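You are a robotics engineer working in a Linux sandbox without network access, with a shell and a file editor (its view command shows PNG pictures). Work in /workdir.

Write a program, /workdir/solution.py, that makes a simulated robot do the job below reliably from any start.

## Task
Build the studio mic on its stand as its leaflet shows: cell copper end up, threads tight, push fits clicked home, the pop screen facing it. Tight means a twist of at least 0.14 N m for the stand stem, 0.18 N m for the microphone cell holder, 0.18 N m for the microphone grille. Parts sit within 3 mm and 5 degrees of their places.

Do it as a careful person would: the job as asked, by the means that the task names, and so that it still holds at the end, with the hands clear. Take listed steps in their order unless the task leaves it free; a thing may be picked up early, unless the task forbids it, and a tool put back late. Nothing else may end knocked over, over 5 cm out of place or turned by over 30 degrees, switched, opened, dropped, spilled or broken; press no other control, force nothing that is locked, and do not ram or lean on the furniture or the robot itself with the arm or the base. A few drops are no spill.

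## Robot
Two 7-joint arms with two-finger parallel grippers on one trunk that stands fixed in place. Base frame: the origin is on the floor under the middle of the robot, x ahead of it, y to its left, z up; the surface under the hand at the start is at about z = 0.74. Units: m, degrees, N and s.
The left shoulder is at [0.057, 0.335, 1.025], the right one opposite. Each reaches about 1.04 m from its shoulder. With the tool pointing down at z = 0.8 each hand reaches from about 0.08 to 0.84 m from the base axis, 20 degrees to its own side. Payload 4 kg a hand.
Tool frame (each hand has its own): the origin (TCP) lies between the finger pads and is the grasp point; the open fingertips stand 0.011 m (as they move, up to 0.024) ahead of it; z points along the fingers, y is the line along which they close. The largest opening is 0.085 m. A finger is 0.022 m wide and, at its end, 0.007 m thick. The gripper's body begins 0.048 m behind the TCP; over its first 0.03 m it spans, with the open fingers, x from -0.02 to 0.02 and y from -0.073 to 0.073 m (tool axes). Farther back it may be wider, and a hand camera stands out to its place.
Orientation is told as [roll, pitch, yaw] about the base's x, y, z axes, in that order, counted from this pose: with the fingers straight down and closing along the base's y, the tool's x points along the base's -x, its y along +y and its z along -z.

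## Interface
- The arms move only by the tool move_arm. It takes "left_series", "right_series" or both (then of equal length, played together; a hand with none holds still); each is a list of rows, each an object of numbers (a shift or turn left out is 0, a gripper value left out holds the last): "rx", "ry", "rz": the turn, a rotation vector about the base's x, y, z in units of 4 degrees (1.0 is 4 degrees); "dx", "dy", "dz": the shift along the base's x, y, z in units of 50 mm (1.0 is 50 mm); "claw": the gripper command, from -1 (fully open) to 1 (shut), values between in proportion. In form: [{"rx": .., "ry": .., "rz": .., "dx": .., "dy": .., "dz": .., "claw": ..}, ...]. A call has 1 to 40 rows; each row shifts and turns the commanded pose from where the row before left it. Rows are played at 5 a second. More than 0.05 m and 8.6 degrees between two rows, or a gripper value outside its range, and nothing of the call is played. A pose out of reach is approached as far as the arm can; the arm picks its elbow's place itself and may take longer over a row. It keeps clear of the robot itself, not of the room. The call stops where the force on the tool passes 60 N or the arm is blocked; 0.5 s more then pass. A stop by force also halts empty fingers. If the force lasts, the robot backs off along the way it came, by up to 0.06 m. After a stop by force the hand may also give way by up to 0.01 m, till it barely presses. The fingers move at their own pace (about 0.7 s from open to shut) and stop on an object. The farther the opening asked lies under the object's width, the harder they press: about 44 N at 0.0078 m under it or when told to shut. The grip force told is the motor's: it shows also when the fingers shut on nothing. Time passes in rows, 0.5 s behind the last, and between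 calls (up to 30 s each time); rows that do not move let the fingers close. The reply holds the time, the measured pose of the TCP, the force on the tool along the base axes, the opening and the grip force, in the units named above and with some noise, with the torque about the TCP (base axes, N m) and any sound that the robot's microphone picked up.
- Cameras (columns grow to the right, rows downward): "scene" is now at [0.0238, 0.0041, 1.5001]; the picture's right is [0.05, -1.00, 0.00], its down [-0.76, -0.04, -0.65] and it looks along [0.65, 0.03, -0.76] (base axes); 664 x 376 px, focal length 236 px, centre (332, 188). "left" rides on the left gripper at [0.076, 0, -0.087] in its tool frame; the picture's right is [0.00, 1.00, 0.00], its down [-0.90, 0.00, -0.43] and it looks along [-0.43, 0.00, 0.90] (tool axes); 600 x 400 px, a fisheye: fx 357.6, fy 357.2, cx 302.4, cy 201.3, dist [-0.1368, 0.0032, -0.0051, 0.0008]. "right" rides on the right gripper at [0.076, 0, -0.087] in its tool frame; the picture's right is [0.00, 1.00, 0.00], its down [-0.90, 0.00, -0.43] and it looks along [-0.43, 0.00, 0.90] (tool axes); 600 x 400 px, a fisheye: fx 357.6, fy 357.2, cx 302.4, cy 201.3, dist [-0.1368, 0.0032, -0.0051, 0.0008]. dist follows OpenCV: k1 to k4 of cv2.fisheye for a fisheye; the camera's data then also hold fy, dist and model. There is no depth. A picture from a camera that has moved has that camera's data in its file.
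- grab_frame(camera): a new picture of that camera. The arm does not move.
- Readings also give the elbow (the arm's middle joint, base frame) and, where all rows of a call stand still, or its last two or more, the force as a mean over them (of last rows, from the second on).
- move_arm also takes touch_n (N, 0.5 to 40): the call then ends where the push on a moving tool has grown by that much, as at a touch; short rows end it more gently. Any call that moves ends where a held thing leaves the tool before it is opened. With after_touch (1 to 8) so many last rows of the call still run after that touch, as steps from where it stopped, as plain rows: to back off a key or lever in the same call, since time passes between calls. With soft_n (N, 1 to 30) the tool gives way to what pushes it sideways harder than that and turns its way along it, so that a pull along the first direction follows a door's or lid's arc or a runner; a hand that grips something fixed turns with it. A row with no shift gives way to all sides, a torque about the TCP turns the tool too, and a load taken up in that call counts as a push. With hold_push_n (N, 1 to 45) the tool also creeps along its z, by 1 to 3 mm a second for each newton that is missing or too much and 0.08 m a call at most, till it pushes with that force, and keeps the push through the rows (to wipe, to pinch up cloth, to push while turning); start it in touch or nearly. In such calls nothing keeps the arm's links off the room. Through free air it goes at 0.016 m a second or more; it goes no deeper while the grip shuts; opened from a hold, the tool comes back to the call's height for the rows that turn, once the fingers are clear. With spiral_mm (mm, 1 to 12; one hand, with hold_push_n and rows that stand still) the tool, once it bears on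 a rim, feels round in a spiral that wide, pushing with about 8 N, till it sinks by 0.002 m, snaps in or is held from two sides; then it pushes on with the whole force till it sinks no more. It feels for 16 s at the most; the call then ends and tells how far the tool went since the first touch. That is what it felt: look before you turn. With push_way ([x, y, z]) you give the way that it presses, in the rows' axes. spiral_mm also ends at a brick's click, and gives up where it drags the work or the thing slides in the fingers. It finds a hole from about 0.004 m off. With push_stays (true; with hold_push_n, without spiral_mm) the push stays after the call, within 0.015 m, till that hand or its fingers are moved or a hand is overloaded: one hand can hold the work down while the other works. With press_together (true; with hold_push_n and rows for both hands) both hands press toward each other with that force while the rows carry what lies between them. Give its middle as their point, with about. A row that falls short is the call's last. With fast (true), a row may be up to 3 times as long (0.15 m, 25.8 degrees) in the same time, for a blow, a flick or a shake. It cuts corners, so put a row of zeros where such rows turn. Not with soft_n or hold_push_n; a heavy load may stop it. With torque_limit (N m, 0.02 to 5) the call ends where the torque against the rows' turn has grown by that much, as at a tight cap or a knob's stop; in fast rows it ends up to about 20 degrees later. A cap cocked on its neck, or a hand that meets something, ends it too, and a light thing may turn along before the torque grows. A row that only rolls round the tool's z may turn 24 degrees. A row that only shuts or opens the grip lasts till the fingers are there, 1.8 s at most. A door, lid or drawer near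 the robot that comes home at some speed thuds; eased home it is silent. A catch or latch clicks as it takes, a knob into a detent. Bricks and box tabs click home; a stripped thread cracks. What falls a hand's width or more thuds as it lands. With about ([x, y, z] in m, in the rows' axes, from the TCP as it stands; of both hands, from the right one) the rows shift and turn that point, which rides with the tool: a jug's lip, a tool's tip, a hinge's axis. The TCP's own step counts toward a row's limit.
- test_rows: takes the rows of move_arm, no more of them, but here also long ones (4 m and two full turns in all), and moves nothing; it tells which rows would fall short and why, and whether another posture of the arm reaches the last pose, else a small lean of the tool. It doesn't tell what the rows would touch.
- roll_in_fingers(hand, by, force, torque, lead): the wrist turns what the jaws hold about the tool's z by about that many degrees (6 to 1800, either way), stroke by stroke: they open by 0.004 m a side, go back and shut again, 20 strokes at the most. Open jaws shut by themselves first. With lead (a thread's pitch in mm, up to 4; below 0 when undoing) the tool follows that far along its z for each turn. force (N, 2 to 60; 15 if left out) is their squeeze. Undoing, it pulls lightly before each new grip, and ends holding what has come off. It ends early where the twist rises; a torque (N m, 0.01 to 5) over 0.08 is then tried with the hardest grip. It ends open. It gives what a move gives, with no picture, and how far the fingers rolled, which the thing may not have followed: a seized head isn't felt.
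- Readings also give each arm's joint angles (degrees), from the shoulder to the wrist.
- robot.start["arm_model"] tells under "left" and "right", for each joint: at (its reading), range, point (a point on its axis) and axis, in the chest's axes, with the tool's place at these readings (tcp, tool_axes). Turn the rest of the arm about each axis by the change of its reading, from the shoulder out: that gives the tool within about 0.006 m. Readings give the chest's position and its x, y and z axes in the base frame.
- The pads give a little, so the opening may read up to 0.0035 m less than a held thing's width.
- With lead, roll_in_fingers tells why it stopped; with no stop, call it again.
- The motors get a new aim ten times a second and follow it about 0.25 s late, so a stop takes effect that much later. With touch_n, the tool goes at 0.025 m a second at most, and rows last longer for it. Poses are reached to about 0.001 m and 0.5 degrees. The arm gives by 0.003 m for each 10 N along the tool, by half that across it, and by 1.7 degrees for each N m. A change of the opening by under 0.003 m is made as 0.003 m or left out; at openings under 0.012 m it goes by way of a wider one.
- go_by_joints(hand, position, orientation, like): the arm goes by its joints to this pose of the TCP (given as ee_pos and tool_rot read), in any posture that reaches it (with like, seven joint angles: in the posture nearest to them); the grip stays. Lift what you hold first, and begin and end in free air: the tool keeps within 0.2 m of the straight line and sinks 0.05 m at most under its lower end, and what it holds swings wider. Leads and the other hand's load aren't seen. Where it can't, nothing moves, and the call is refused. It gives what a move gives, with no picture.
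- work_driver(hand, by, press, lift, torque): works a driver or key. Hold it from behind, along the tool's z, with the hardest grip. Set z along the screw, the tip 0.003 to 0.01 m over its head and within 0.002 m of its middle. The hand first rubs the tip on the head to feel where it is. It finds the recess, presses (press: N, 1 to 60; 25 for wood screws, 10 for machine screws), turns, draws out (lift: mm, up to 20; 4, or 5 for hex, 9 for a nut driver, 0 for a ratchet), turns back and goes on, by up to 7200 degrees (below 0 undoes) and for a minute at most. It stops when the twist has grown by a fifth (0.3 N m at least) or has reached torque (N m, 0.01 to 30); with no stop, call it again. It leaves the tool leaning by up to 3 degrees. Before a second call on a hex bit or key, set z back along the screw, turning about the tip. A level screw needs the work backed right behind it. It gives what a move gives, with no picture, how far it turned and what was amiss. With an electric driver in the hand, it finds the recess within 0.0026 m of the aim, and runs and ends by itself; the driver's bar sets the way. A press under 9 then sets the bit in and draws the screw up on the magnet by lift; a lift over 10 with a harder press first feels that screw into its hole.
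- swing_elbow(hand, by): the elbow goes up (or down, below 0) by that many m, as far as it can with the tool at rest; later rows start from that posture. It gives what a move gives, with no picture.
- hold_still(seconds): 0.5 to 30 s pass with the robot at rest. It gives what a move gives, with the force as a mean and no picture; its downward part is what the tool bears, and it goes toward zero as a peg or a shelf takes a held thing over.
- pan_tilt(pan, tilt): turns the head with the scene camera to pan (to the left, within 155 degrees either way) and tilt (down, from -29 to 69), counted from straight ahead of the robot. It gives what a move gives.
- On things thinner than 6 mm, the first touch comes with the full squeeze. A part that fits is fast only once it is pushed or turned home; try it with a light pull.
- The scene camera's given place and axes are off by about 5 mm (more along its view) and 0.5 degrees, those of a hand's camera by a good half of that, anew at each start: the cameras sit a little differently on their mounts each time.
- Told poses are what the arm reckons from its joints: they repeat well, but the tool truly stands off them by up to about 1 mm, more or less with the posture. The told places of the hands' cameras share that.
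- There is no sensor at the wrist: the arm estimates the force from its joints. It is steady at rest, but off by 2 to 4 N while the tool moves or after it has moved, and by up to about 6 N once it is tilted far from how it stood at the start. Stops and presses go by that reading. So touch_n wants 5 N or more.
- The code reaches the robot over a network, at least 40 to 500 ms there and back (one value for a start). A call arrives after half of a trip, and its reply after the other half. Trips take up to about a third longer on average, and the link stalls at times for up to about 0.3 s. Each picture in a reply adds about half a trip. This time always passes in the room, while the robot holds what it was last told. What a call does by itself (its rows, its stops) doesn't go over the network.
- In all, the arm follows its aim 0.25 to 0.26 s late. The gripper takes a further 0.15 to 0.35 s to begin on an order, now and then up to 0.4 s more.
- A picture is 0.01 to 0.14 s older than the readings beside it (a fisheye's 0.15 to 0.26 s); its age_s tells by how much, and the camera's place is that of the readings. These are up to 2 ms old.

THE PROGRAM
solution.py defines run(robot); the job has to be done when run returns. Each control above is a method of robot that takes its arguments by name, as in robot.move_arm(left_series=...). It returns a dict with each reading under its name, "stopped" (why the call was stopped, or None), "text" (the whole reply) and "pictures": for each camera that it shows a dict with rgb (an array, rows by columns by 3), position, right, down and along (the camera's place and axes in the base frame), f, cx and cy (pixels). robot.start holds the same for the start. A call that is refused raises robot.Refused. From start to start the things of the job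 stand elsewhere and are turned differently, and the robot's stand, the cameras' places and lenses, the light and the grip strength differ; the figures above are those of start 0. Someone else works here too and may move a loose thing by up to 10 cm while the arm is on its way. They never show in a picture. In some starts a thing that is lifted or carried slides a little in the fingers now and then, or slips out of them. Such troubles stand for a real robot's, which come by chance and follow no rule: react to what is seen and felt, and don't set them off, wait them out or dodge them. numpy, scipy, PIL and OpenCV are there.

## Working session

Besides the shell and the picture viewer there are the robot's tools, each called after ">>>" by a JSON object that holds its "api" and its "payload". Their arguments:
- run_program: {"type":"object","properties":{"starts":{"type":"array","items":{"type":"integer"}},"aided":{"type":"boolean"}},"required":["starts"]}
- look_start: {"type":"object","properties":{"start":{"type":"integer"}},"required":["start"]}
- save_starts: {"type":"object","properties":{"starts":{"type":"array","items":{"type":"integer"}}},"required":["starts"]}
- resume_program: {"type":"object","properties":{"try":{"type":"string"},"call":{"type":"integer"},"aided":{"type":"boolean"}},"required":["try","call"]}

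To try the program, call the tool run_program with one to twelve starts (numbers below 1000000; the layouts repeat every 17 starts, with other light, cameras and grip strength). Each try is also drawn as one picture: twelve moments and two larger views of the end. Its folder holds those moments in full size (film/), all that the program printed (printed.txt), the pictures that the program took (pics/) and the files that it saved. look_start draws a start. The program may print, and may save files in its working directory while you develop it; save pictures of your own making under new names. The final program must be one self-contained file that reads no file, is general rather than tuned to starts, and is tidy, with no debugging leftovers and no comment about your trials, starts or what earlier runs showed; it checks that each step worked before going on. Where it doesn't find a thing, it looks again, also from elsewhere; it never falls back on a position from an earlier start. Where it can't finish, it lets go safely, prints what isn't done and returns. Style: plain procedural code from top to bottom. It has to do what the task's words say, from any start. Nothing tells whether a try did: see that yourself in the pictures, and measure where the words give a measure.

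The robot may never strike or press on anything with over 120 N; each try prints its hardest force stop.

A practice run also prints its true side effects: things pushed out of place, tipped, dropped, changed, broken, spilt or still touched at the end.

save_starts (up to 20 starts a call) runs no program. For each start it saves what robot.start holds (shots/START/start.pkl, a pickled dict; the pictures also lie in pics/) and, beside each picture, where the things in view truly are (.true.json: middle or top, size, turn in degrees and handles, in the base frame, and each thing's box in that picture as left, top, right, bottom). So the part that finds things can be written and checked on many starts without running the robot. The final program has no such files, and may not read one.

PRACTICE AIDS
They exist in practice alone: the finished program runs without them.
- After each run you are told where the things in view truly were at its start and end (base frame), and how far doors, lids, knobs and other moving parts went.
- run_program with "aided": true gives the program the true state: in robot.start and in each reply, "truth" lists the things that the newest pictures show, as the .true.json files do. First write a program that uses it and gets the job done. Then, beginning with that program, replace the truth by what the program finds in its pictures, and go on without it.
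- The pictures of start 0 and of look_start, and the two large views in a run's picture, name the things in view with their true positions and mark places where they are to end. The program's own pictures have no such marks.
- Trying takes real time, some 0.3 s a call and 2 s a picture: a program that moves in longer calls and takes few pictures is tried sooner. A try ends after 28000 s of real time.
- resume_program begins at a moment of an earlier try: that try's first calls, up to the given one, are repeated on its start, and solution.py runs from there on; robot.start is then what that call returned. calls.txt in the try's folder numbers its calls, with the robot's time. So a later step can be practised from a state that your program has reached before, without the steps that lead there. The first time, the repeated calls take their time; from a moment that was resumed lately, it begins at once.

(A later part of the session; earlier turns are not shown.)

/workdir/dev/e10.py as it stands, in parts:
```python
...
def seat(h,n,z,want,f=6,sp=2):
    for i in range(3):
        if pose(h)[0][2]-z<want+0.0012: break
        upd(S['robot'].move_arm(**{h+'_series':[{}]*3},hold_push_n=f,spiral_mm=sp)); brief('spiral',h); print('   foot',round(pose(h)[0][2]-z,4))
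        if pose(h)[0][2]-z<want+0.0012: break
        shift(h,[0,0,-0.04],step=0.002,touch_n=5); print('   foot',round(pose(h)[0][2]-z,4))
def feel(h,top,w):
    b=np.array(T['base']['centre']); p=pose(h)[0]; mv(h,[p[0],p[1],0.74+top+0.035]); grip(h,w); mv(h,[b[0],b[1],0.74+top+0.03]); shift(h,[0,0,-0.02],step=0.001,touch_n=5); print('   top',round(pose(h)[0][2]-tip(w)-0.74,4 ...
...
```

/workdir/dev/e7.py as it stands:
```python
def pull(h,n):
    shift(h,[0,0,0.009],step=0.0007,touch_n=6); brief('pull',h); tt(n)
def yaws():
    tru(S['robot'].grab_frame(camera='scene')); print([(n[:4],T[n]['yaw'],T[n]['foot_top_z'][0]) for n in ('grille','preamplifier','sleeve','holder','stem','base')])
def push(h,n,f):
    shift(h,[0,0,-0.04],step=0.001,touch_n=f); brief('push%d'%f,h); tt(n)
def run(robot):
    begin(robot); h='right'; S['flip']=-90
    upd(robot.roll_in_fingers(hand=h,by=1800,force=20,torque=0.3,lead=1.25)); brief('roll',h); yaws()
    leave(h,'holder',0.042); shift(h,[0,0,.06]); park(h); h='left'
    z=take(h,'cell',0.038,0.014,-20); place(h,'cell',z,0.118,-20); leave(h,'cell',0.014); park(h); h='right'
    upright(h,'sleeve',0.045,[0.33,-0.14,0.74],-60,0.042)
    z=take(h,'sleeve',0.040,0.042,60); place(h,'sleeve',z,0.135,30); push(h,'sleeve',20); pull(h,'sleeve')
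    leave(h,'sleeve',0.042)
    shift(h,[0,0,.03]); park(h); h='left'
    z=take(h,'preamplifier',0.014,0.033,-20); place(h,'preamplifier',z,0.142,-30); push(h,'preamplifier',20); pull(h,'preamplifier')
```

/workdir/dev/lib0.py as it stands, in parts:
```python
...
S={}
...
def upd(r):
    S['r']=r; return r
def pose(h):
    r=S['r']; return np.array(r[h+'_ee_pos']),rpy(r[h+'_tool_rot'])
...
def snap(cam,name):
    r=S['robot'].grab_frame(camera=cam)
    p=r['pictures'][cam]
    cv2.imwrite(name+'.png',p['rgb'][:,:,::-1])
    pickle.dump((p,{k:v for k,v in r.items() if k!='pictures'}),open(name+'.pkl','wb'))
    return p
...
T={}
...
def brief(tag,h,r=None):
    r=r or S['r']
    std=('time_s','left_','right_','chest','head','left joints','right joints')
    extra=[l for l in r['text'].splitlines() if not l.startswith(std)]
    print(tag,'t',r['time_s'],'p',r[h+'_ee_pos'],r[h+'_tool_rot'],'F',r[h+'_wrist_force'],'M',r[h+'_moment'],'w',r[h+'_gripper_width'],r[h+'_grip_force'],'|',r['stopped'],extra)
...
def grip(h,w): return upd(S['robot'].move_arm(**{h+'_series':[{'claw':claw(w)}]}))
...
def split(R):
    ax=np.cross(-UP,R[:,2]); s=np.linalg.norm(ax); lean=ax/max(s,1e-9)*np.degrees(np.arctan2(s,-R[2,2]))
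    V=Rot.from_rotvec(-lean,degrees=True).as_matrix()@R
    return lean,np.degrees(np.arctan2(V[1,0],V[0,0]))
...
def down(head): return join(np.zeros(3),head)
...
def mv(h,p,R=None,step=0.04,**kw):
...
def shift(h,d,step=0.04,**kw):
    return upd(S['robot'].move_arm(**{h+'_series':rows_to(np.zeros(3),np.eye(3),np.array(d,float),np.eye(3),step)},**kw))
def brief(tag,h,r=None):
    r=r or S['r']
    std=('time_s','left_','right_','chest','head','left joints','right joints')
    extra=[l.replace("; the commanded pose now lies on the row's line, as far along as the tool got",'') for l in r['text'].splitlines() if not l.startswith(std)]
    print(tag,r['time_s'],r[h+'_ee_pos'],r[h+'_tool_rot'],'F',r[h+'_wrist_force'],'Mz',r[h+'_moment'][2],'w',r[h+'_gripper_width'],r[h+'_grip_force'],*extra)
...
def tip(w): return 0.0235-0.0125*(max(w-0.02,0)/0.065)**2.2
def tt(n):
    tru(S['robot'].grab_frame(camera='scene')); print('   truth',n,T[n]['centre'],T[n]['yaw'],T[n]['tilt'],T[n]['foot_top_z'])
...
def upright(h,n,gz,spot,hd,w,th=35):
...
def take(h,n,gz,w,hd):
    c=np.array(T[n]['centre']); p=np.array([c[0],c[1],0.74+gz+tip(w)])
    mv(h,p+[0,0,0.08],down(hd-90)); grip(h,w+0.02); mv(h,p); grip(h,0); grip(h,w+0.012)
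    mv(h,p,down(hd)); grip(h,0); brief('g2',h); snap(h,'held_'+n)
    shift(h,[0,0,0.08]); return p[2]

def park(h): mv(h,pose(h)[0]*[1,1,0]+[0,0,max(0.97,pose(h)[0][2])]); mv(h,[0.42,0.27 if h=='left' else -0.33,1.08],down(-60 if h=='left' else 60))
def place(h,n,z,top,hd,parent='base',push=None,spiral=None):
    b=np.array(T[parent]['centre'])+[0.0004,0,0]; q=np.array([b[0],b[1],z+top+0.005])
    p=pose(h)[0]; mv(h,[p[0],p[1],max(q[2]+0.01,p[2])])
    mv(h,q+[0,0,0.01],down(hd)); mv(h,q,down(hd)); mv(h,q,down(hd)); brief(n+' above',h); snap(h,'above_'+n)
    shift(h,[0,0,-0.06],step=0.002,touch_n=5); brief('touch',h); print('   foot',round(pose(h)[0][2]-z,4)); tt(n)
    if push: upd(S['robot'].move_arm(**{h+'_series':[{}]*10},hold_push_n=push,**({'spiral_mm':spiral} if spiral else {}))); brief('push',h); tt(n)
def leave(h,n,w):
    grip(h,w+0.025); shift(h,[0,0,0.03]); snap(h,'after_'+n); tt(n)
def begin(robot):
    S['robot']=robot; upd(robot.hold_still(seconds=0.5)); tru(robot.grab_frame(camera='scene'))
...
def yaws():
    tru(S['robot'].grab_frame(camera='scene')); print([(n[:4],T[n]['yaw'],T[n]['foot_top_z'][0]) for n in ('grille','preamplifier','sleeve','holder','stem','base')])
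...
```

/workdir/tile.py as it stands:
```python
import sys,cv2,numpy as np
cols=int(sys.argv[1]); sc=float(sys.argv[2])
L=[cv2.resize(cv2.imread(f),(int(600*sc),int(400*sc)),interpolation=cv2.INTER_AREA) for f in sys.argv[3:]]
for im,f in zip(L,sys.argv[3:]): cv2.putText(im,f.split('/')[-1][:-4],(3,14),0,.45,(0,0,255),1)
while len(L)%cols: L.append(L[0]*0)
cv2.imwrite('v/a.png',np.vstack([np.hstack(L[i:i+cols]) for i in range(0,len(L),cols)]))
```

```bash
cd /workdir; sed -n 5,30p runs/022_start9/printed.txt | cut -c1-360
```

```text
g2 559.7 [0.3299, -0.1398, 0.8022] [0.2, 0.1, -120.1] F [-0.3, -0.8, 1.2] Mz -0.01 w 0.0414 36.5
sleeve above 567.6 [0.633, -0.026, 0.932] [0.4, -0.1, -149.9] F [-0.6, -0.2, -0.7] Mz -0.03 w 0.0414 36.5
touch 575.1 [0.6329, -0.0254, 0.8774] [0.1, 0.1, -149.9] F [-0.7, -0.1, 1.8] Mz 0.16 w 0.0414 36.8 stopped in row 30 (right hand): the force on the tool changed by as much as was asked
   foot 0.0751
   truth sleeve [0.632, -0.026, 0.849] 90.0 0 [0.815, 0.882]
   truth sleeve [0.632, -0.026, 0.849] 91.0 0 [0.816, 0.882]
   top 0.1405
g2 606.4 [0.592, 0.194, 0.7755] [0.1, 0.0, 160.1] F [0.9, 0.2, 0.0] Mz -0.07 w 0.0327 37.0
preamplifier above 616.0 [0.6325, -0.0262, 0.9311] [0.0, 0.0, 149.9] F [1.1, 0.9, -1.8] Mz -0.06 w 0.0323 36.8
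touch 619.4 [0.6324, -0.0266, 0.916] [0.0, 0.0, 150.3] F [-1.2, -0.5, 0.2] Mz 0.0 w 0.0323 36.7 stopped in row 10 (left hand): the force on the tool changed by as much as was asked
   foot 0.1409
   truth preamplifier [0.633, -0.026, 0.896] -20.0 0 [0.877, 0.915]
spiral 637.3 [0.6318, -0.0257, 0.9158] [0.2, 0.4, 149.0] F [-0.4, 0.6, 5.3] Mz 0.05 w 0.0323 37.3 the left tool went since the first touch: [-0.0008, 0.001, -0.0001]
   foot 0.1407
   foot 0.1397
spiral 644.9 [0.633, -0.0265, 0.915] [-0.2, -0.4, 150.6] F [-0.8, -0.1, 0.6] Mz -0.09 w 0.0323 36.7 the left tool went since the first touch: [0.0013, -0.0007, 0.0003] stopped in row 3 (left hand): it sank and bears again, or is held from two sides; the commanded pose is now the measured one
   foot 0.1399
   foot 0.1399
spiral 656.9 [0.6332, -0.027, 0.915] [-0.2, -0.6, 152.5] F [-1.2, 0.3, 0.9] Mz 0.0 w 0.0323 36.8 the left tool went since the first touch: [0.0002, -0.0003, 0.0002] stopped in row 3 (left hand): it sank and bears again, or is held from two sides; the commanded pose is now the measured one
   foot 0.1399
   foot 0.1399
   truth preamplifier [0.633, -0.026, 0.895] -18.0 0 [0.876, 0.914]
   top 0.1667
   truth preamplifier [0.633, -0.026, 0.895] -18.0 0 [0.876, 0.914]
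   truth sleeve [0.632, -0.026, 0.847] 97.0 0 [0.814, 0.88]
g 676.5 [0.632, -0.0262, 0.8718] [-0.2, -0.6, 152.5] F [0.0, 0.3, -0.1] Mz -0.02 w 0.041 37.3
```

```bash
cd /workdir; grep -n "heard" runs/022_start9/log.txt | cut -c1-260; sed -n 36,46p runs/022_start9/log.txt | cut -c1-230;  python - <<'E'
import pickle
f=open('runs/022_start9/all.pkl','rb')
while 1:
    try: n,name,kw,r,p=pickle.load(f)
    except EOFError: break
    if name=='grab_frame' and n>30: print(n,[(x['name'].split()[-1],x['centre'][2],x['foot_top_z'],x['tilt']) for x in r.get('truth') or [] if x['name'].split()[-1] in('sleeve','preamplifier')])
E
```

```text
66:66 639.0 move_arm left=20 touch_n=5 p[0.6318,-0.0255,0.9148] r[0.0,0.8,150.0] q[39,58,27,38,-23,86,7] ey0.11 F[0.0,-0.6,0.7] Mz0.0 w0.0323 | heard: snap / stopped in row 4 (left hand): the force on the tool changed by as much as was asked
102:102 724.1 move_arm left=40 touch_n=35 p[0.6318,-0.0255,0.9287] r[0.1,-0.3,152.7] q[37,59,21,32,-18,91,1] ey0.12 F[-1.2,0.8,1.8] Mz-0.09 w0.0163 | heard: snap / stopped in row 24 (left hand): the force on the tool changed by as much as was asked
36 575.1 move_arm right=30 touch_n=5 p[0.6329,-0.0254,0.8774] r[0.1,0.1,-149.9] q[20,57,-24,49,21,77,-8] ey-0.22 F[-0.7,-0.1,1.8] Mz0.16 w0.0414 | stopped in row 30 (right hand): the force on the tool changed by as much as was ask
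37  grab_frame camera=scene
38 577.2 move_arm right=1 p[0.633,-0.0256,0.8773] r[0.2,0.1,-149.9] q[19,57,-24,49,21,77,-8] ey-0.22 F[-0.5,-1.1,1.2] Mz0.16 w0.0676 | 
39 578.2 move_arm right=1 p[0.6322,-0.0253,0.9066] r[0.1,0.1,-149.8] q[20,56,-24,46,20,81,-7] ey-0.22 F[0.9,0.0,1.0] Mz0.04 w0.0676 | 
40  grab_frame camera=right
41  grab_frame camera=scene
42 580.2 move_arm right=1 p[0.6326,-0.026,0.9177] r[0.1,0.1,-149.8] q[20,55,-24,45,20,82,-7] ey-0.22 F[-1.1,0.8,0.3] Mz0.02 w0.0676 | 
43 581.8 move_arm right=1 p[0.6326,-0.0262,0.9176] r[0.2,0.1,-149.9] q[20,55,-24,45,20,82,-7] ey-0.22 F[-1.5,0.7,0.5] Mz0.02 w0.0315 | 
44 582.8 move_arm right=1 p[0.6324,-0.0263,0.9113] r[0.2,0.1,-149.9] q[20,56,-24,46,20,82,-7] ey-0.22 F[0.5,1.1,0.3] Mz0.04 w0.0315 | 
45 586.0 move_arm right=20 touch_n=5 p[0.6327,-0.0254,0.9037] r[0.1,0.1,-149.9] q[20,56,-24,46,20,80,-7] ey-0.22 F[-1.4,-1.3,2.6] Mz-0.01 w0.0315 | stopped in row 12 (right hand): the force on the tool changed by as much as was as
46 587.0 move_arm right=1 p[0.632,-0.0257,0.9339] r[0.1,0.1,-149.9] q[20,55,-24,43,19,85,-6] ey-0.22 F[0.4,-0.2,-0.3] Mz0.1 w0.0315 | 
35 [('sleeve', 0.903, [0.87, 0.936], 0), ('preamplifier', 0.759, [0.74, 0.778], 0)]
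37 [('sleeve', 0.849, [0.815, 0.882], 0), ('preamplifier', 0.759, [0.74, 0.778], 0)]
40 [('sleeve', 0.849, [0.816, 0.882], 0), ('preamplifier', 0.759, [0.74, 0.778], 0)]
41 [('sleeve', 0.849, [0.816, 0.882], 0), ('preamplifier', 0.759, [0.74, 0.778], 0)]
56 [('sleeve', 0.849, [0.816, 0.882], 0), ('preamplifier', 0.759, [0.74, 0.778], 0)]
62 [('sleeve', 0.849, [0.816, 0.882], 0), ('preamplifier', 0.911, [0.892, 0.93], 0)]
64 [('sleeve', 0.848, [0.815, 0.882], 0), ('preamplifier', 0.896, [0.877, 0.915], 0)]
73 [('sleeve', 0.847, [0.814, 0.88], 0), ('preamplifier', 0.895, [0.876, 0.914], 0)]
74 [('sleeve', 0.847, [0.814, 0.88], 0), ('preamplifier', 0.895, [0.876, 0.914], 0)]
79 [('sleeve', 0.847, [0.814, 0.88], 0), ('preamplifier', 0.895, [0.876, 0.914], 0)]
80 [('sleeve', 0.847, [0.814, 0.88], 0), ('preamplifier', 0.895, [0.876, 0.914], 0)]
86 [('sleeve', 0.847, [0.814, 0.88], 0), ('preamplifier', 0.895, [0.876, 0.914], 0)]
88 [('sleeve', 0.847, [0.814, 0.88], 0), ('preamplifier', 0.895, [0.876, 0.914], 0)]
90 [('sleeve', 0.847, [0.814, 0.88], 0), ('preamplifier', 0.895, [0.876, 0.914], 0)]
92 [('sleeve', 0.847, [0.814, 0.88], 0), ('preamplifier', 0.895, [0.876, 0.914], 0)]
103 [('sleeve', 0.847, [0.814, 0.88], 0), ('preamplifier', 0.894, [0.874, 0.913], 0)]
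```

```bash
cd /workdir; tail -2 runs/022_start9/calls.txt; python - <<'E'
s=open('dev/e10.py').read().split('def run')[0]
open('dev/lib0.py','a').write('\n'+s)
E
cat > dev/e11.py <<'E'
def run(robot):
    begin(robot); h='left'; shift(h,[0,0,.04]); park(h); h='right'
    z=take(h,'capsule',0.008,0.025,30); place(h,'capsule',z,0.175,30); seat(h,'capsule',z,0.167,5,1.5)
    leave(h,'capsule',0.025); feel(h,0.189,0.004)
    for f in (8,12,16,20,25,30,35,40):
        shift(h,[0,0,-0.05],step=0.00125,touch_n=f)
        if 'snap' in S['r']['text']: break
    brief('push%d'%f,h); tt('capsule'); shift(h,[0,0,.02])
    z=take(h,'ring',0.0015,0.043,40); place(h,'ring',z,0.19,30); seat(h,'ring',z,0.146,5,1.5); leave(h,'ring',0.043); shift(h,[0,0,.03])
    c=np.array(T['liner']['centre']); p=np.array([c[0],c[1],0.74+0.012+tip(.03)])
    mv(h,p+[0,0,0.2],down(30)); grip(h,0.05); mv(h,p); grip(h,0.029); brief('liner',h); shift(h,[0,0,.08]); snap(h,'held_liner')
    place(h,'liner',p[2],0.19,30); leave(h,'liner',0.032); shift(h,[0,0,.03])
    c=np.array(T['grille']['centre']); mv(h,[c[0],c[1],0.98])
    z=take(h,'grille',0.012,0.042,30); place(h,'grille',z,0.198,30)
E
cat dev/lib0.py dev/e11.py dev/log.py > solution.py
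```

```text
256 724.1 s move_arm
257 724.4 s grab_frame
```

>>> {"api": "resume_program", "payload": {"try": "022_start9", "call": 257, "aided": true}}

```text
start 9: the program ran to its end; ended at 928 s after 95 calls; force stops 0; side effects: mc grille is still touched; picture: runs/023_start9/film.png
truly, at the start (base frame, m): microphone stand base middle [0.633, -0.026, 0.755], turned -1.0 degrees; brass spacer middle [0.46, 0.22, 0.744], turned 22.0 degrees; orange rubber damper middle [0.498, -0.276, 0.744], turned -159.0 degrees; copper-topped cell middle [0.491, 0.274, 0.765], turned 49.0 degrees; red trim ring middle [0.399, 0.209, 0.744], turned 169.0 degrees; yellow foam liner middle [0.46, -0.105, 0.754], turned -75.0 degrees; stand stem middle [0.487, 0.151, 0.753], turned 92.0 degrees; microphone cell holder middle [0.513, 0.028, 0.761], turned 121.0 degrees; blue microphone sleeve middle [0.411, 0.004, 0.761], turned -97.0 degrees; microphone preamplifier middle [0.592, 0.194, 0.759], turned -7.0 degrees; microphone capsule middle [0.661, -0.262, 0.751], turned -111.0 degrees; microphone grille middle [0.681, -0.132, 0.763], turned -80.0 degrees; pop screen middle [0.707, 0.227, 0.855], turned -94.0 degrees
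truly, at the end (base frame, m): microphone stand base middle [0.632, -0.026, 0.755], turned -2.0 degrees; copper-topped cell middle [0.633, -0.025, 0.846], turned 46.0 degrees; red trim ring middle [0.399, 0.209, 0.744], turned 169.0 degrees; yellow foam liner middle [0.633, -0.026, 0.861], turned -73.0 degrees; microphone cell holder middle [0.632, -0.026, 0.826], turned 75.0 degrees; blue microphone sleeve middle [0.394, 0.049, 0.761], turned 90.0 degrees; microphone preamplifier middle [0.443, 0.162, 0.759], turned -22.0 degrees; microphone capsule middle [0.648, -0.068, 0.77], turned -141.0 degrees; microphone grille middle [0.633, -0.027, 0.907], turned -80.0 degrees; pop screen middle [0.707, 0.227, 0.855], turned -94.0 degrees; microphone leaflet middle [0.856, 0.008, 0.873], turned -89.0 degrees; peg board middle [0.705, 0.202, 0.754], turned -94.0 degrees; orange tray middle [0.677, -0.35, 0.754], turned -90.0 degrees; brass thumb nut middle [0.595, -0.463, 0.895], turned -90.0 degrees
g2 766.5 [0.6613, -0.2624, 0.772] [0.2, 0.0, -149.9] F [0.4, 0.1, 1.0] Mz -0.02 w 0.0247 36.8
capsule above 774.2 [0.6326, -0.0259, 0.9507] [0.3, -0.2, -149.9] F [0.2, -0.8, 0.7] Mz 0.08 w 0.0247 36.4
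touch 781.1 [0.633, -0.0257, 0.9033] [0.3, -0.2, -149.9] F [0.9, 0.2, 2.8] Mz 0.01 w 0.0247 36.8 stopped in row 27 (right hand): the force on the tool changed by as much as was asked
   foot 0.1318
   truth capsule [0.633, -0.026, 0.882] -108.0 0 [0.871, 0.894]
   truth capsule [0.634, -0.028, 0.882] -108.0 10 [0.868, 0.896]
   top 0.1751
push40 830.3 [0.6333, -0.0244, 0.9165] [0.4, 0.8, -149.9] F [-2.2, -1.4, 6.8] Mz -0.07 w 0.0 26.9 stopped in row 26 (right hand): the force on the tool changed by as much as was asked
   truth capsule [0.634, -0.027, 0.882] -108.0 0 [0.871, 0.893]
g2 847.3 [0.4655, 0.1419, 0.8684] [0.0, 0.4, 153.5] F [0.9, -0.1, 0.3] Mz -0.07 w 0.0 21.9
ring above 854.5 [0.6323, -0.0263, 0.9585] [0.2, 0.1, -149.9] F [-0.8, -0.3, 1.0] Mz -0.04 w 0.0 22.3
touch 861.8 [0.6326, -0.0265, 0.8986] [0.2, 0.1, -149.9] F [0.6, 0.1, 0.1] Mz 0.18 w 0.0 22.5
   foot 0.1349
   truth ring [0.399, 0.209, 0.744] 169.0 0 [0.74, 0.748]
   truth ring [0.399, 0.209, 0.744] 169.0 0 [0.74, 0.748]
liner 874.8 [0.4593, -0.1053, 0.775] [0.0, 0.0, -149.9] F [-1.7, -0.4, -0.6] Mz -0.05 w 0.0296 1.4
liner above 884.3 [0.633, -0.0261, 0.9698] [-0.1, -0.1, -150.4] F [-1.7, -1.1, -0.1] Mz 0.0 w 0.0296 1.3
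touch 891.7 [0.6324, -0.0257, 0.9102] [-0.1, -0.1, -150.4] F [-0.3, -0.4, 1.3] Mz 0.11 w 0.0296 1.1
   foot 0.1349
   truth liner [0.633, -0.026, 0.89] -75.0 0 [0.875, 0.904]
   truth liner [0.633, -0.026, 0.861] -73.0 0 [0.846, 0.875]
g2 912.8 [0.6809, -0.1319, 0.7745] [-0.1, 0.1, -150.0] F [-1.4, -0.3, -0.2] Mz 0.01 w 0.0422 36.8
grille above 920.0 [0.6323, -0.0258, 0.977] [-0.1, 0.1, -150.0] F [-0.4, 0.2, -0.6] Mz -0.01 w 0.0422 36.3
touch 927.3 [0.6329, -0.026, 0.9173] [-0.1, 0.1, -150.0] F [-0.7, -0.7, 0.7] Mz 0.07 w 0.0422 36.7
   foot 0.143
   truth grille [0.633, -0.027, 0.906] -80.0 0 [0.883, 0.93]
```

View /workdir/runs/023_start9/film.png

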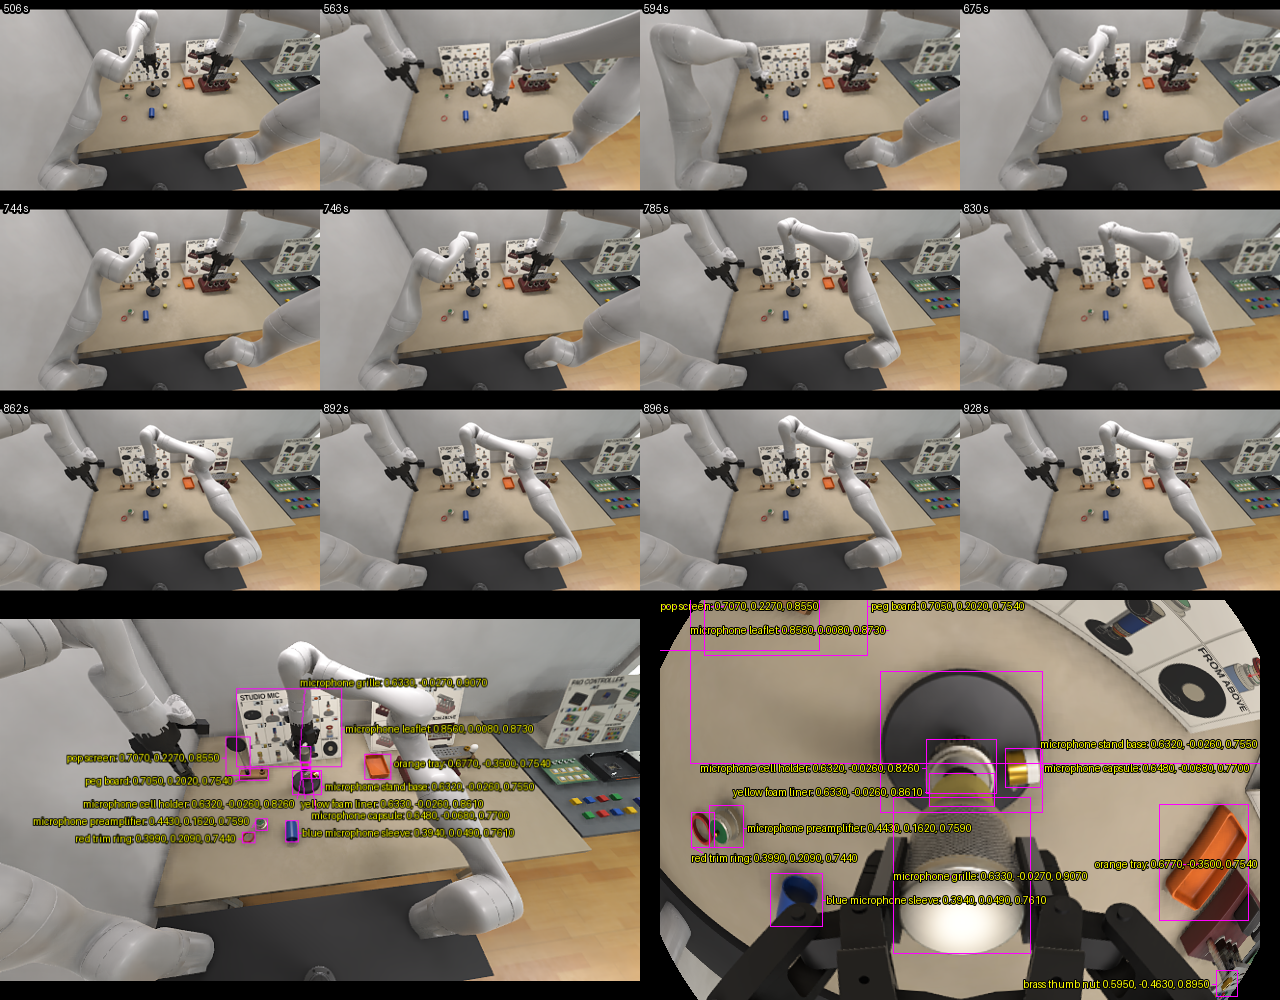

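```bash
cd /workdir; cut -c1-250 runs/023_start9/log.txt | head -8; diff <(head -257 runs/023_start9/calls.txt) runs/022_start9/calls.txt | head -8;  python - <<'E'
import pickle
f=open('runs/023_start9/all.pkl','rb')
for i in range(2):
    n,name,kw,r,p=pickle.load(f)
print(n,[(x['name'].split()[-1],x['centre']) for x in r.get('truth') or [] if x['name'].split()[-1] in('sleeve','preamplifier')])
E
```

```text
1 745.9 hold_still seconds=0.5 | 
2  grab_frame camera=scene
3 747.5 move_arm left=1 p[0.6263,-0.0222,0.9201] r[-0.2,0.3,150.1] q[38,57,19,39,-16,86,4] ey0.12 F[0.2,0.9,-2.3] Mz-0.07 w0.0156 | 
4 748.7 move_arm left=2 p[0.6253,-0.0223,0.9693] r[-0.2,0.2,150.1] q[36,57,19,30,-16,94,3] ey0.12 F[0.3,1.2,0.5] Mz-0.05 w0.0156 | 
5 751.6 move_arm left=10 p[0.4199,0.2702,1.0813] r[-0.2,0.2,119.9] q[25,7,19,93,-2,80,54] ey0.31 F[-0.1,-0.2,0.0] Mz-0.05 w0.0156 | 
6 755.6 move_arm right=15 p[0.6608,-0.2609,0.8508] r[-0.1,0.1,119.8] q[5,50,-3,66,3,64,-68] ey-0.31 F[-0.9,-0.2,0.3] Mz0.01 w0.0315 | 
7 757.1 move_arm right=1 p[0.6607,-0.2612,0.851] r[-0.1,0.1,119.8] q[5,50,-3,66,3,64,-68] ey-0.31 F[-1.0,-0.3,0.3] Mz0.01 w0.0448 | 
8 758.4 move_arm right=2 p[0.6616,-0.2624,0.772] r[-0.1,0.1,119.8] q[5,56,-2,69,2,55,-68] ey-0.30 F[-1.1,-0.1,1.6] Mz-0.02 w0.0448 | 
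162,174c162,174
< 162 523.0 s move_arm
< 163 524.9 s move_arm
< 164 526.7 s move_arm
< 165 528.5 s move_arm
< 166 530.3 s move_arm
< 167 532.1 s move_arm
< 168 533.9 s move_arm
2 [('sleeve', [0.394, 0.049, 0.761]), ('preamplifier', [0.443, 0.162, 0.759])]
```

```bash
cd /workdir; cat > dev/e11.py <<'E'
def click(h,n,fs=(10,14,18,22,26,30,35,40)):
    for f in fs:
        shift(h,[0,0,-0.05],step=0.00125,touch_n=f)
        if 'snap' in S['r']['text']: break
    brief('click%d'%f,h); tt(n); shift(h,[0,0,.02])
def tch(h,d,f=5):
    shift(h,[0,0,-d],step=max(0.001,d/40),touch_n=f); return pose(h)[0][2]
def run(robot):
    begin(robot); h='right'; S['flip']=-90
    upright(h,'sleeve',0.045,[0.33,-0.14,0.74],-60,0.042)
    z=take(h,'sleeve',0.040,0.042,60); mv(h,[.45,.02,z+.08]); mv(h,[.45,.02,z+.004]); tch(h,.015); leave(h,'sleeve',.042); shift(h,[0,0,.03]); park(h); h='left'
    z=take(h,'preamplifier',0.012,0.033,-20); mv(h,[.45,.02,z+.08],down(-40)); mv(h,[.45,.02,z+.07]); mv(h,[.45,.02,z+.07])
    print('TRIAL',[round(tch(h,.025,f)-z,4) for f in (5,10,10,5)]); tt('preamplifier'); shift(h,[0,0,.02],step=.002); tt('sleeve')
    mv(h,[.47,.11,z+.08]); mv(h,[.47,.11,z+.005]); print('TABLE',[round(tch(h,.025,f)-z,4) for f in (5,10,5)]); leave(h,'preamplifier',.033); shift(h,[0,0,.08]); park(h); h='right'
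    z=take(h,'sleeve',0.040,0.042,60); place(h,'sleeve',z,0.125,30); leave(h,'sleeve',0.042); feel(h,0.142,0.032); click(h,'sleeve'); park(h); h='left'
    z=take(h,'preamplifier',0.012,0.033,-20); place(h,'preamplifier',z,0.150,-30); print(tch(h,.02,10)-z)
    leave(h,'preamplifier',0.033); feel(h,0.168,0.016); click(h,'preamplifier',(25,30,35,40)); park(h); h='right'
    z=take(h,'capsule',0.008,0.025,30); place(h,'capsule',z,0.175,30); seat(h,'capsule',z,0.167,5,1.5)
    leave(h,'capsule',0.025); feel(h,0.189,0.004); click(h,'capsule'); park(h); h='left'
    z=take(h,'ring',0.0015,0.043,-20); place(h,'ring',z,0.19,-30); seat(h,'ring',z,0.146,5,1.5); leave(h,'ring',0.043); shift(h,[0,0,.03]); park(h); h='right'
    c=np.array(T['liner']['centre']); p=np.array([c[0],c[1],0.74+0.012+tip(.03)])
    mv(h,p+[0,0,0.2],down(30)); grip(h,0.05); mv(h,p); grip(h,0.028); brief('liner',h); shift(h,[0,0,.08]); snap(h,'held_liner')
    place(h,'liner',p[2],0.19,30); leave(h,'liner',0.032); shift(h,[0,0,.03])
    c=np.array(T['grille']['centre']); mv(h,[c[0],c[1],0.98])
    z=take(h,'grille',0.012,0.042,30); place(h,'grille',z,0.198,30)
    for i in range(3):
        r=upd(robot.roll_in_fingers(hand=h,by=1800,force=20,torque=0.25,lead=1.25)); brief('roll',h); yaws()
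        if 'rose' in r['text']: break
E
sed -n '/^def yaws/,/^def push/p' dev/e7.py | head -2 >> dev/e11.py; cat dev/lib0.py dev/e11.py dev/log.py > solution.py
```

```text
(no output)
```

>>> {"api": "resume_program", "payload": {"try": "015_start9", "call": 154, "aided": true}}

```text
start 9: the program ran to its end; ended at 1130 s after 237 calls; force stops 0; side effects: none; picture: runs/024_start9/film.png
truly, at the start (base frame, m): microphone stand base middle [0.633, -0.026, 0.755], turned -1.0 degrees; brass spacer middle [0.46, 0.22, 0.744], turned 22.0 degrees; orange rubber damper middle [0.498, -0.276, 0.744], turned -159.0 degrees; copper-topped cell middle [0.491, 0.274, 0.765], turned 49.0 degrees; red trim ring middle [0.399, 0.209, 0.744], turned 169.0 degrees; yellow foam liner middle [0.46, -0.105, 0.754], turned -75.0 degrees; stand stem middle [0.487, 0.151, 0.753], turned 92.0 degrees; microphone cell holder middle [0.513, 0.028, 0.761], turned 121.0 degrees; blue microphone sleeve middle [0.411, 0.004, 0.761], turned -97.0 degrees; microphone preamplifier middle [0.592, 0.194, 0.759], turned -7.0 degrees; microphone capsule middle [0.661, -0.262, 0.751], turned -111.0 degrees; microphone grille middle [0.681, -0.132, 0.763], turned -80.0 degrees; pop screen middle [0.707, 0.227, 0.855], turned -94.0 degrees
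truly, at the end (base frame, m): microphone stand base middle [0.632, -0.026, 0.755], turned -2.0 degrees; red trim ring middle [0.633, -0.026, 0.901], turned 159.0 degrees; yellow foam liner middle [0.632, -0.026, 0.919], turned 159.0 degrees; microphone cell holder middle [0.632, -0.026, 0.826], turned 74.0 degrees; blue microphone sleeve middle [0.632, -0.026, 0.847], turned 97.0 degrees; microphone preamplifier middle [0.632, -0.026, 0.894], turned -37.0 degrees; microphone capsule middle [0.632, -0.026, 0.916], turned -111.0 degrees; microphone grille middle [0.631, -0.027, 0.928], turned 113.0 degrees; pop screen middle [0.707, 0.227, 0.855], turned -94.0 degrees; microphone leaflet middle [0.856, 0.008, 0.873], turned -89.0 degrees; peg board middle [0.705, 0.202, 0.754], turned -94.0 degrees; orange tray middle [0.677, -0.35, 0.754], turned -90.0 degrees
37.1 the left tool went since the first touch: [-0.0006, 0.0012, -0.0027]
   foot 0.1605
   foot 0.1603
spiral 871.4 [0.6325, -0.0255, 0.9217] [0.6, 0.5, 151.6] F [-2.9, 0.0, 5.3] Mz -0.09 w 0.0426 36.3 the left tool went since the first touch: [0.0002, -0.0003, -0.0023]
   foot 0.158
   foot 0.1578
spiral 877.9 [0.6313, -0.025, 0.9213] [0.8, 1.1, 150.7] F [1.3, 0.7, 1.3] Mz -0.08 w 0.0426 36.3 the left tool went since the first touch: [-0.001, 0.0003, -0.0002] stopped in row 3 (left hand): it sank and bears again, or is held from two sides; the commanded pose is now the measured one
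   foot 0.1576
   foot 0.1575
   truth ring [0.632, -0.026, 0.902] 160.0 1 [0.897, 0.906]
liner 895.8 [0.4603, -0.1053, 0.776] [0.2, 0.1, -149.8] F [-1.3, 0.0, 1.0] Mz -0.07 w 0.0285 1.3
liner above 903.3 [0.6322, -0.0258, 0.9698] [0.1, 0.2, -149.9] F [-1.5, -0.1, 0.2] Mz -0.03 w 0.0285 1.6
touch 906.2 [0.6328, -0.0258, 0.9541] [0.1, 0.2, -150.0] F [-1.5, 0.3, 2.9] Mz 0.09 w 0.0285 2.3 stopped in row 9 (right hand): the held thing left the tool; the commanded pose is now the measured one
   foot 0.1788
   truth liner [0.633, -0.026, 0.941] -71.0 0 [0.927, 0.956]
   truth liner [0.634, -0.032, 0.936] -75.0 23 [0.916, 0.956]
g2 927.4 [0.681, -0.1316, 0.7747] [0.1, 0.2, -150.3] F [-0.1, 1.2, 1.4] Mz 0.02 w 0.0422 36.4
grille above 934.3 [0.6325, -0.0263, 0.9766] [-0.4, -0.4, -149.9] F [-1.7, -0.7, 0.6] Mz -0.11 w 0.0422 36.9
touch 939.9 [0.6329, -0.0261, 0.94] [-0.2, -0.2, -149.9] F [-1.4, -0.1, 0.9] Mz 0.08 w 0.0422 37.0 stopped in row 21 (right hand): the force on the tool changed by as much as was asked
   foot 0.1657
   truth grille [0.633, -0.027, 0.929] -80.0 1 [0.905, 0.953]
roll 1005.6 [0.631, -0.0269, 0.9416] [-0.3, 0.1, 40.0] F [0.2, 0.8, 1.2] Mz -0.02 w 0.0619 0.0 fingers rolled: 890.0 strokes: 6
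[('gril', 110.0, 0.905), ('prea', -37.0, 0.875), ('slee', 96.0, 0.814), ('hold', 74.0, 0.796), ('stem', -119.0, 0.758), ('base', -2.0, 0.74)]
roll 1067.4 [0.6311, -0.0273, 0.9427] [0.1, 0.2, 39.9] F [-0.5, -1.8, 2.1] Mz -0.07 w 0.0619 0.0 fingers rolled: 720.0 strokes: 5
[('gril', 111.0, 0.905), ('prea', -37.0, 0.875), ('slee', 96.0, 0.814), ('hold', 74.0, 0.796), ('stem', -119.0, 0.758), ('base', -2.0, 0.74)]
roll 1128.9 [0.6311, -0.0273, 0.9435] [0.4, 0.4, 39.6] F [-2.2, 0.6, 2.4] Mz -0.13 w 0.0616 0.0 fingers rolled: 720.0 strokes: 5
[('gril', 113.0, 0.905), ('prea', -37.0, 0.875), ('slee', 97.0, 0.814), ('hold', 74.0, 0.796), ('stem', -119.0, 0.758), ('base', -2.0, 0.74)]
```

```bash
cd /workdir; grep -n -i "TRIAL\|TABLE\|click\|top \|foot\|truth pre\|truth sle\|truth cap\|truth ring" runs/024_start9/printed.txt | cut -c1-150 | head -60; python tile.py 3 0.85 runs/024_start9/{above_ring,after_ring,held_liner,above_liner,after_liner,above_grille}.png
```

```text
4:   truth sleeve [0.331, -0.139, 0.773] 126.0 0 [0.74, 0.806]
6:   truth sleeve [0.45, 0.02, 0.773] 126.0 0 [0.74, 0.806]
8:TRIAL [np.float64(0.0618), np.float64(0.0618), np.float64(0.0618), np.float64(0.0618)]
9:   truth preamplifier [0.451, 0.019, 0.82] -27.0 0 [0.801, 0.839]
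10:   truth sleeve [0.45, 0.019, 0.773] 126.0 0 [0.74, 0.806]
11:TABLE [np.float64(0.0002), np.float64(0.0002), np.float64(0.0002)]
12:   truth preamplifier [0.471, 0.111, 0.759] -27.0 0 [0.74, 0.778]
16:   foot 0.0769
17:   truth sleeve [0.632, -0.026, 0.85] 96.0 0 [0.817, 0.883]
18:   truth sleeve [0.633, -0.026, 0.849] 95.0 0 [0.816, 0.882]
19:   top 0.1407
20:click14 676.3 [0.6317, -0.026, 0.9026] [0.1, 0.3, -150.1] F [0.8, -0.3, 1.3] Mz 0.03 w 0.0319 0.0 heard: snap stopped in row 11 (right hand): the f
21:   truth sleeve [0.632, -0.026, 0.847] 95.0 0 [0.814, 0.88]
25:   foot 0.1396
26:   truth preamplifier [0.633, -0.026, 0.898] -38.0 0 [0.879, 0.917]
28:   truth preamplifier [0.632, -0.026, 0.895] -38.0 0 [0.876, 0.914]
29:   top 0.1665
30:click35 737.4 [0.633, -0.026, 0.9286] [0.1, -0.1, 150.0] F [-1.0, 2.1, 1.2] Mz 0.02 w 0.0163 0.2 heard: snap stopped in row 25 (left hand): the for
31:   truth preamplifier [0.632, -0.026, 0.894] -38.0 0 [0.874, 0.913]
35:   foot 0.1658
36:   truth capsule [0.632, -0.026, 0.917] -111.0 0 [0.906, 0.928]
37:   truth capsule [0.632, -0.026, 0.917] -110.0 0 [0.906, 0.928]
38:   top 0.1876
39:click30 801.3 [0.6324, -0.0262, 0.9498] [0.0, 0.3, -150.2] F [-1.9, -3.0, 3.4] Mz 0.04 w 0.0 15.4 heard: snap stopped in row 21 (right hand): the f
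40:   truth capsule [0.632, -0.026, 0.916] -112.0 0 [0.905, 0.927]
44:   foot 0.1633
45:   truth ring [0.633, -0.026, 0.907] 159.0 0 [0.903, 0.911]
47:   foot 0.1605
48:   foot 0.1603
50:   foot 0.158
51:   foot 0.1578
53:   foot 0.1576
54:   foot 0.1575
55:   truth ring [0.632, -0.026, 0.902] 160.0 1 [0.897, 0.906]
59:   foot 0.1788
65:   foot 0.1657
```

View /workdir/v/a.png

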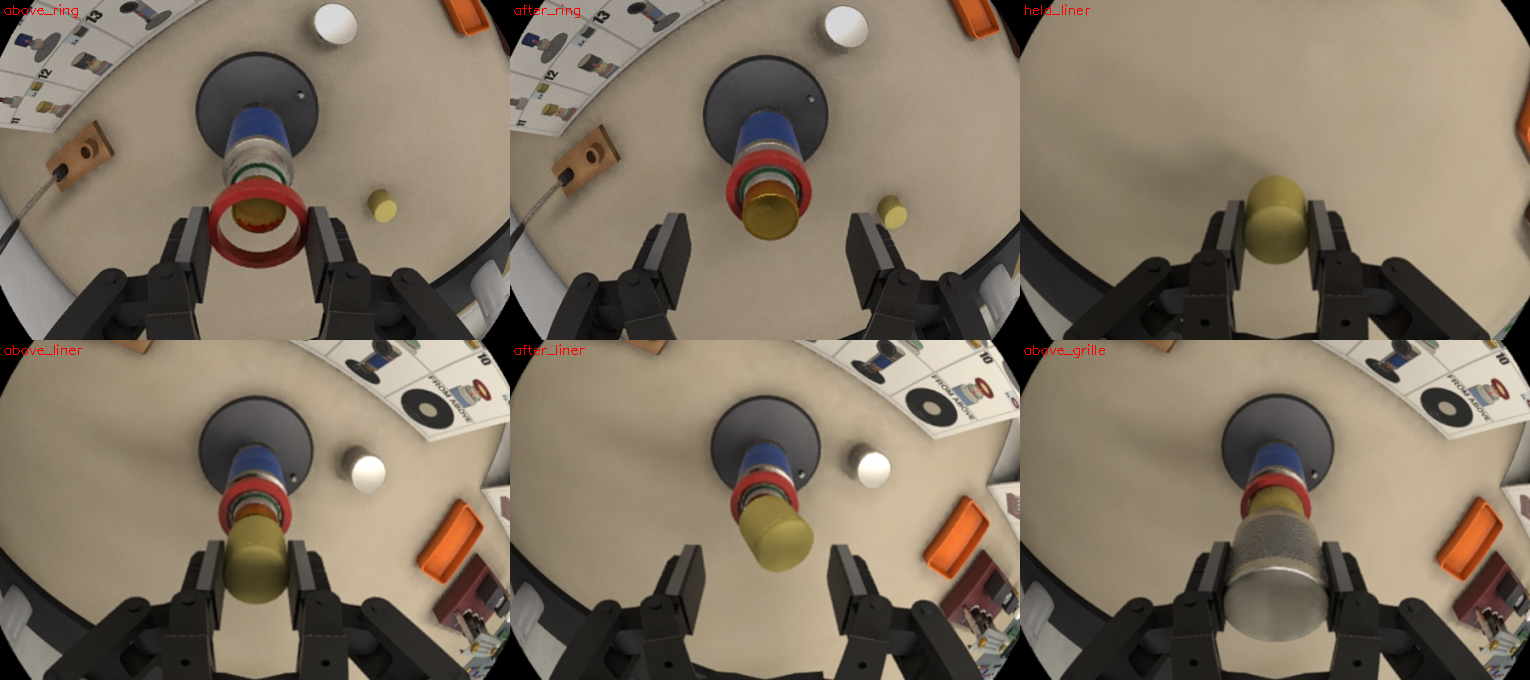

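```bash
cd /workdir; python - <<'E'
import cv2,numpy as np
o=[]
for k in range(4):
    a=cv2.imread('runs/004_start9/preamplifier_%d.png'%k)[110:290,210:390]
    o.append(cv2.resize(a,(390,390),interpolation=cv2.INTER_CUBIC))
top=np.hstack(o)
L=[cv2.resize(cv2.imread('runs/002_start0/leaf_%d.png'%k),(780,520),interpolation=cv2.INTER_CUBIC) for k in (7,8)]
cv2.imwrite('v/a.png',np.vstack([top,np.hstack(L)]))
E
```

```text
(no output)
```

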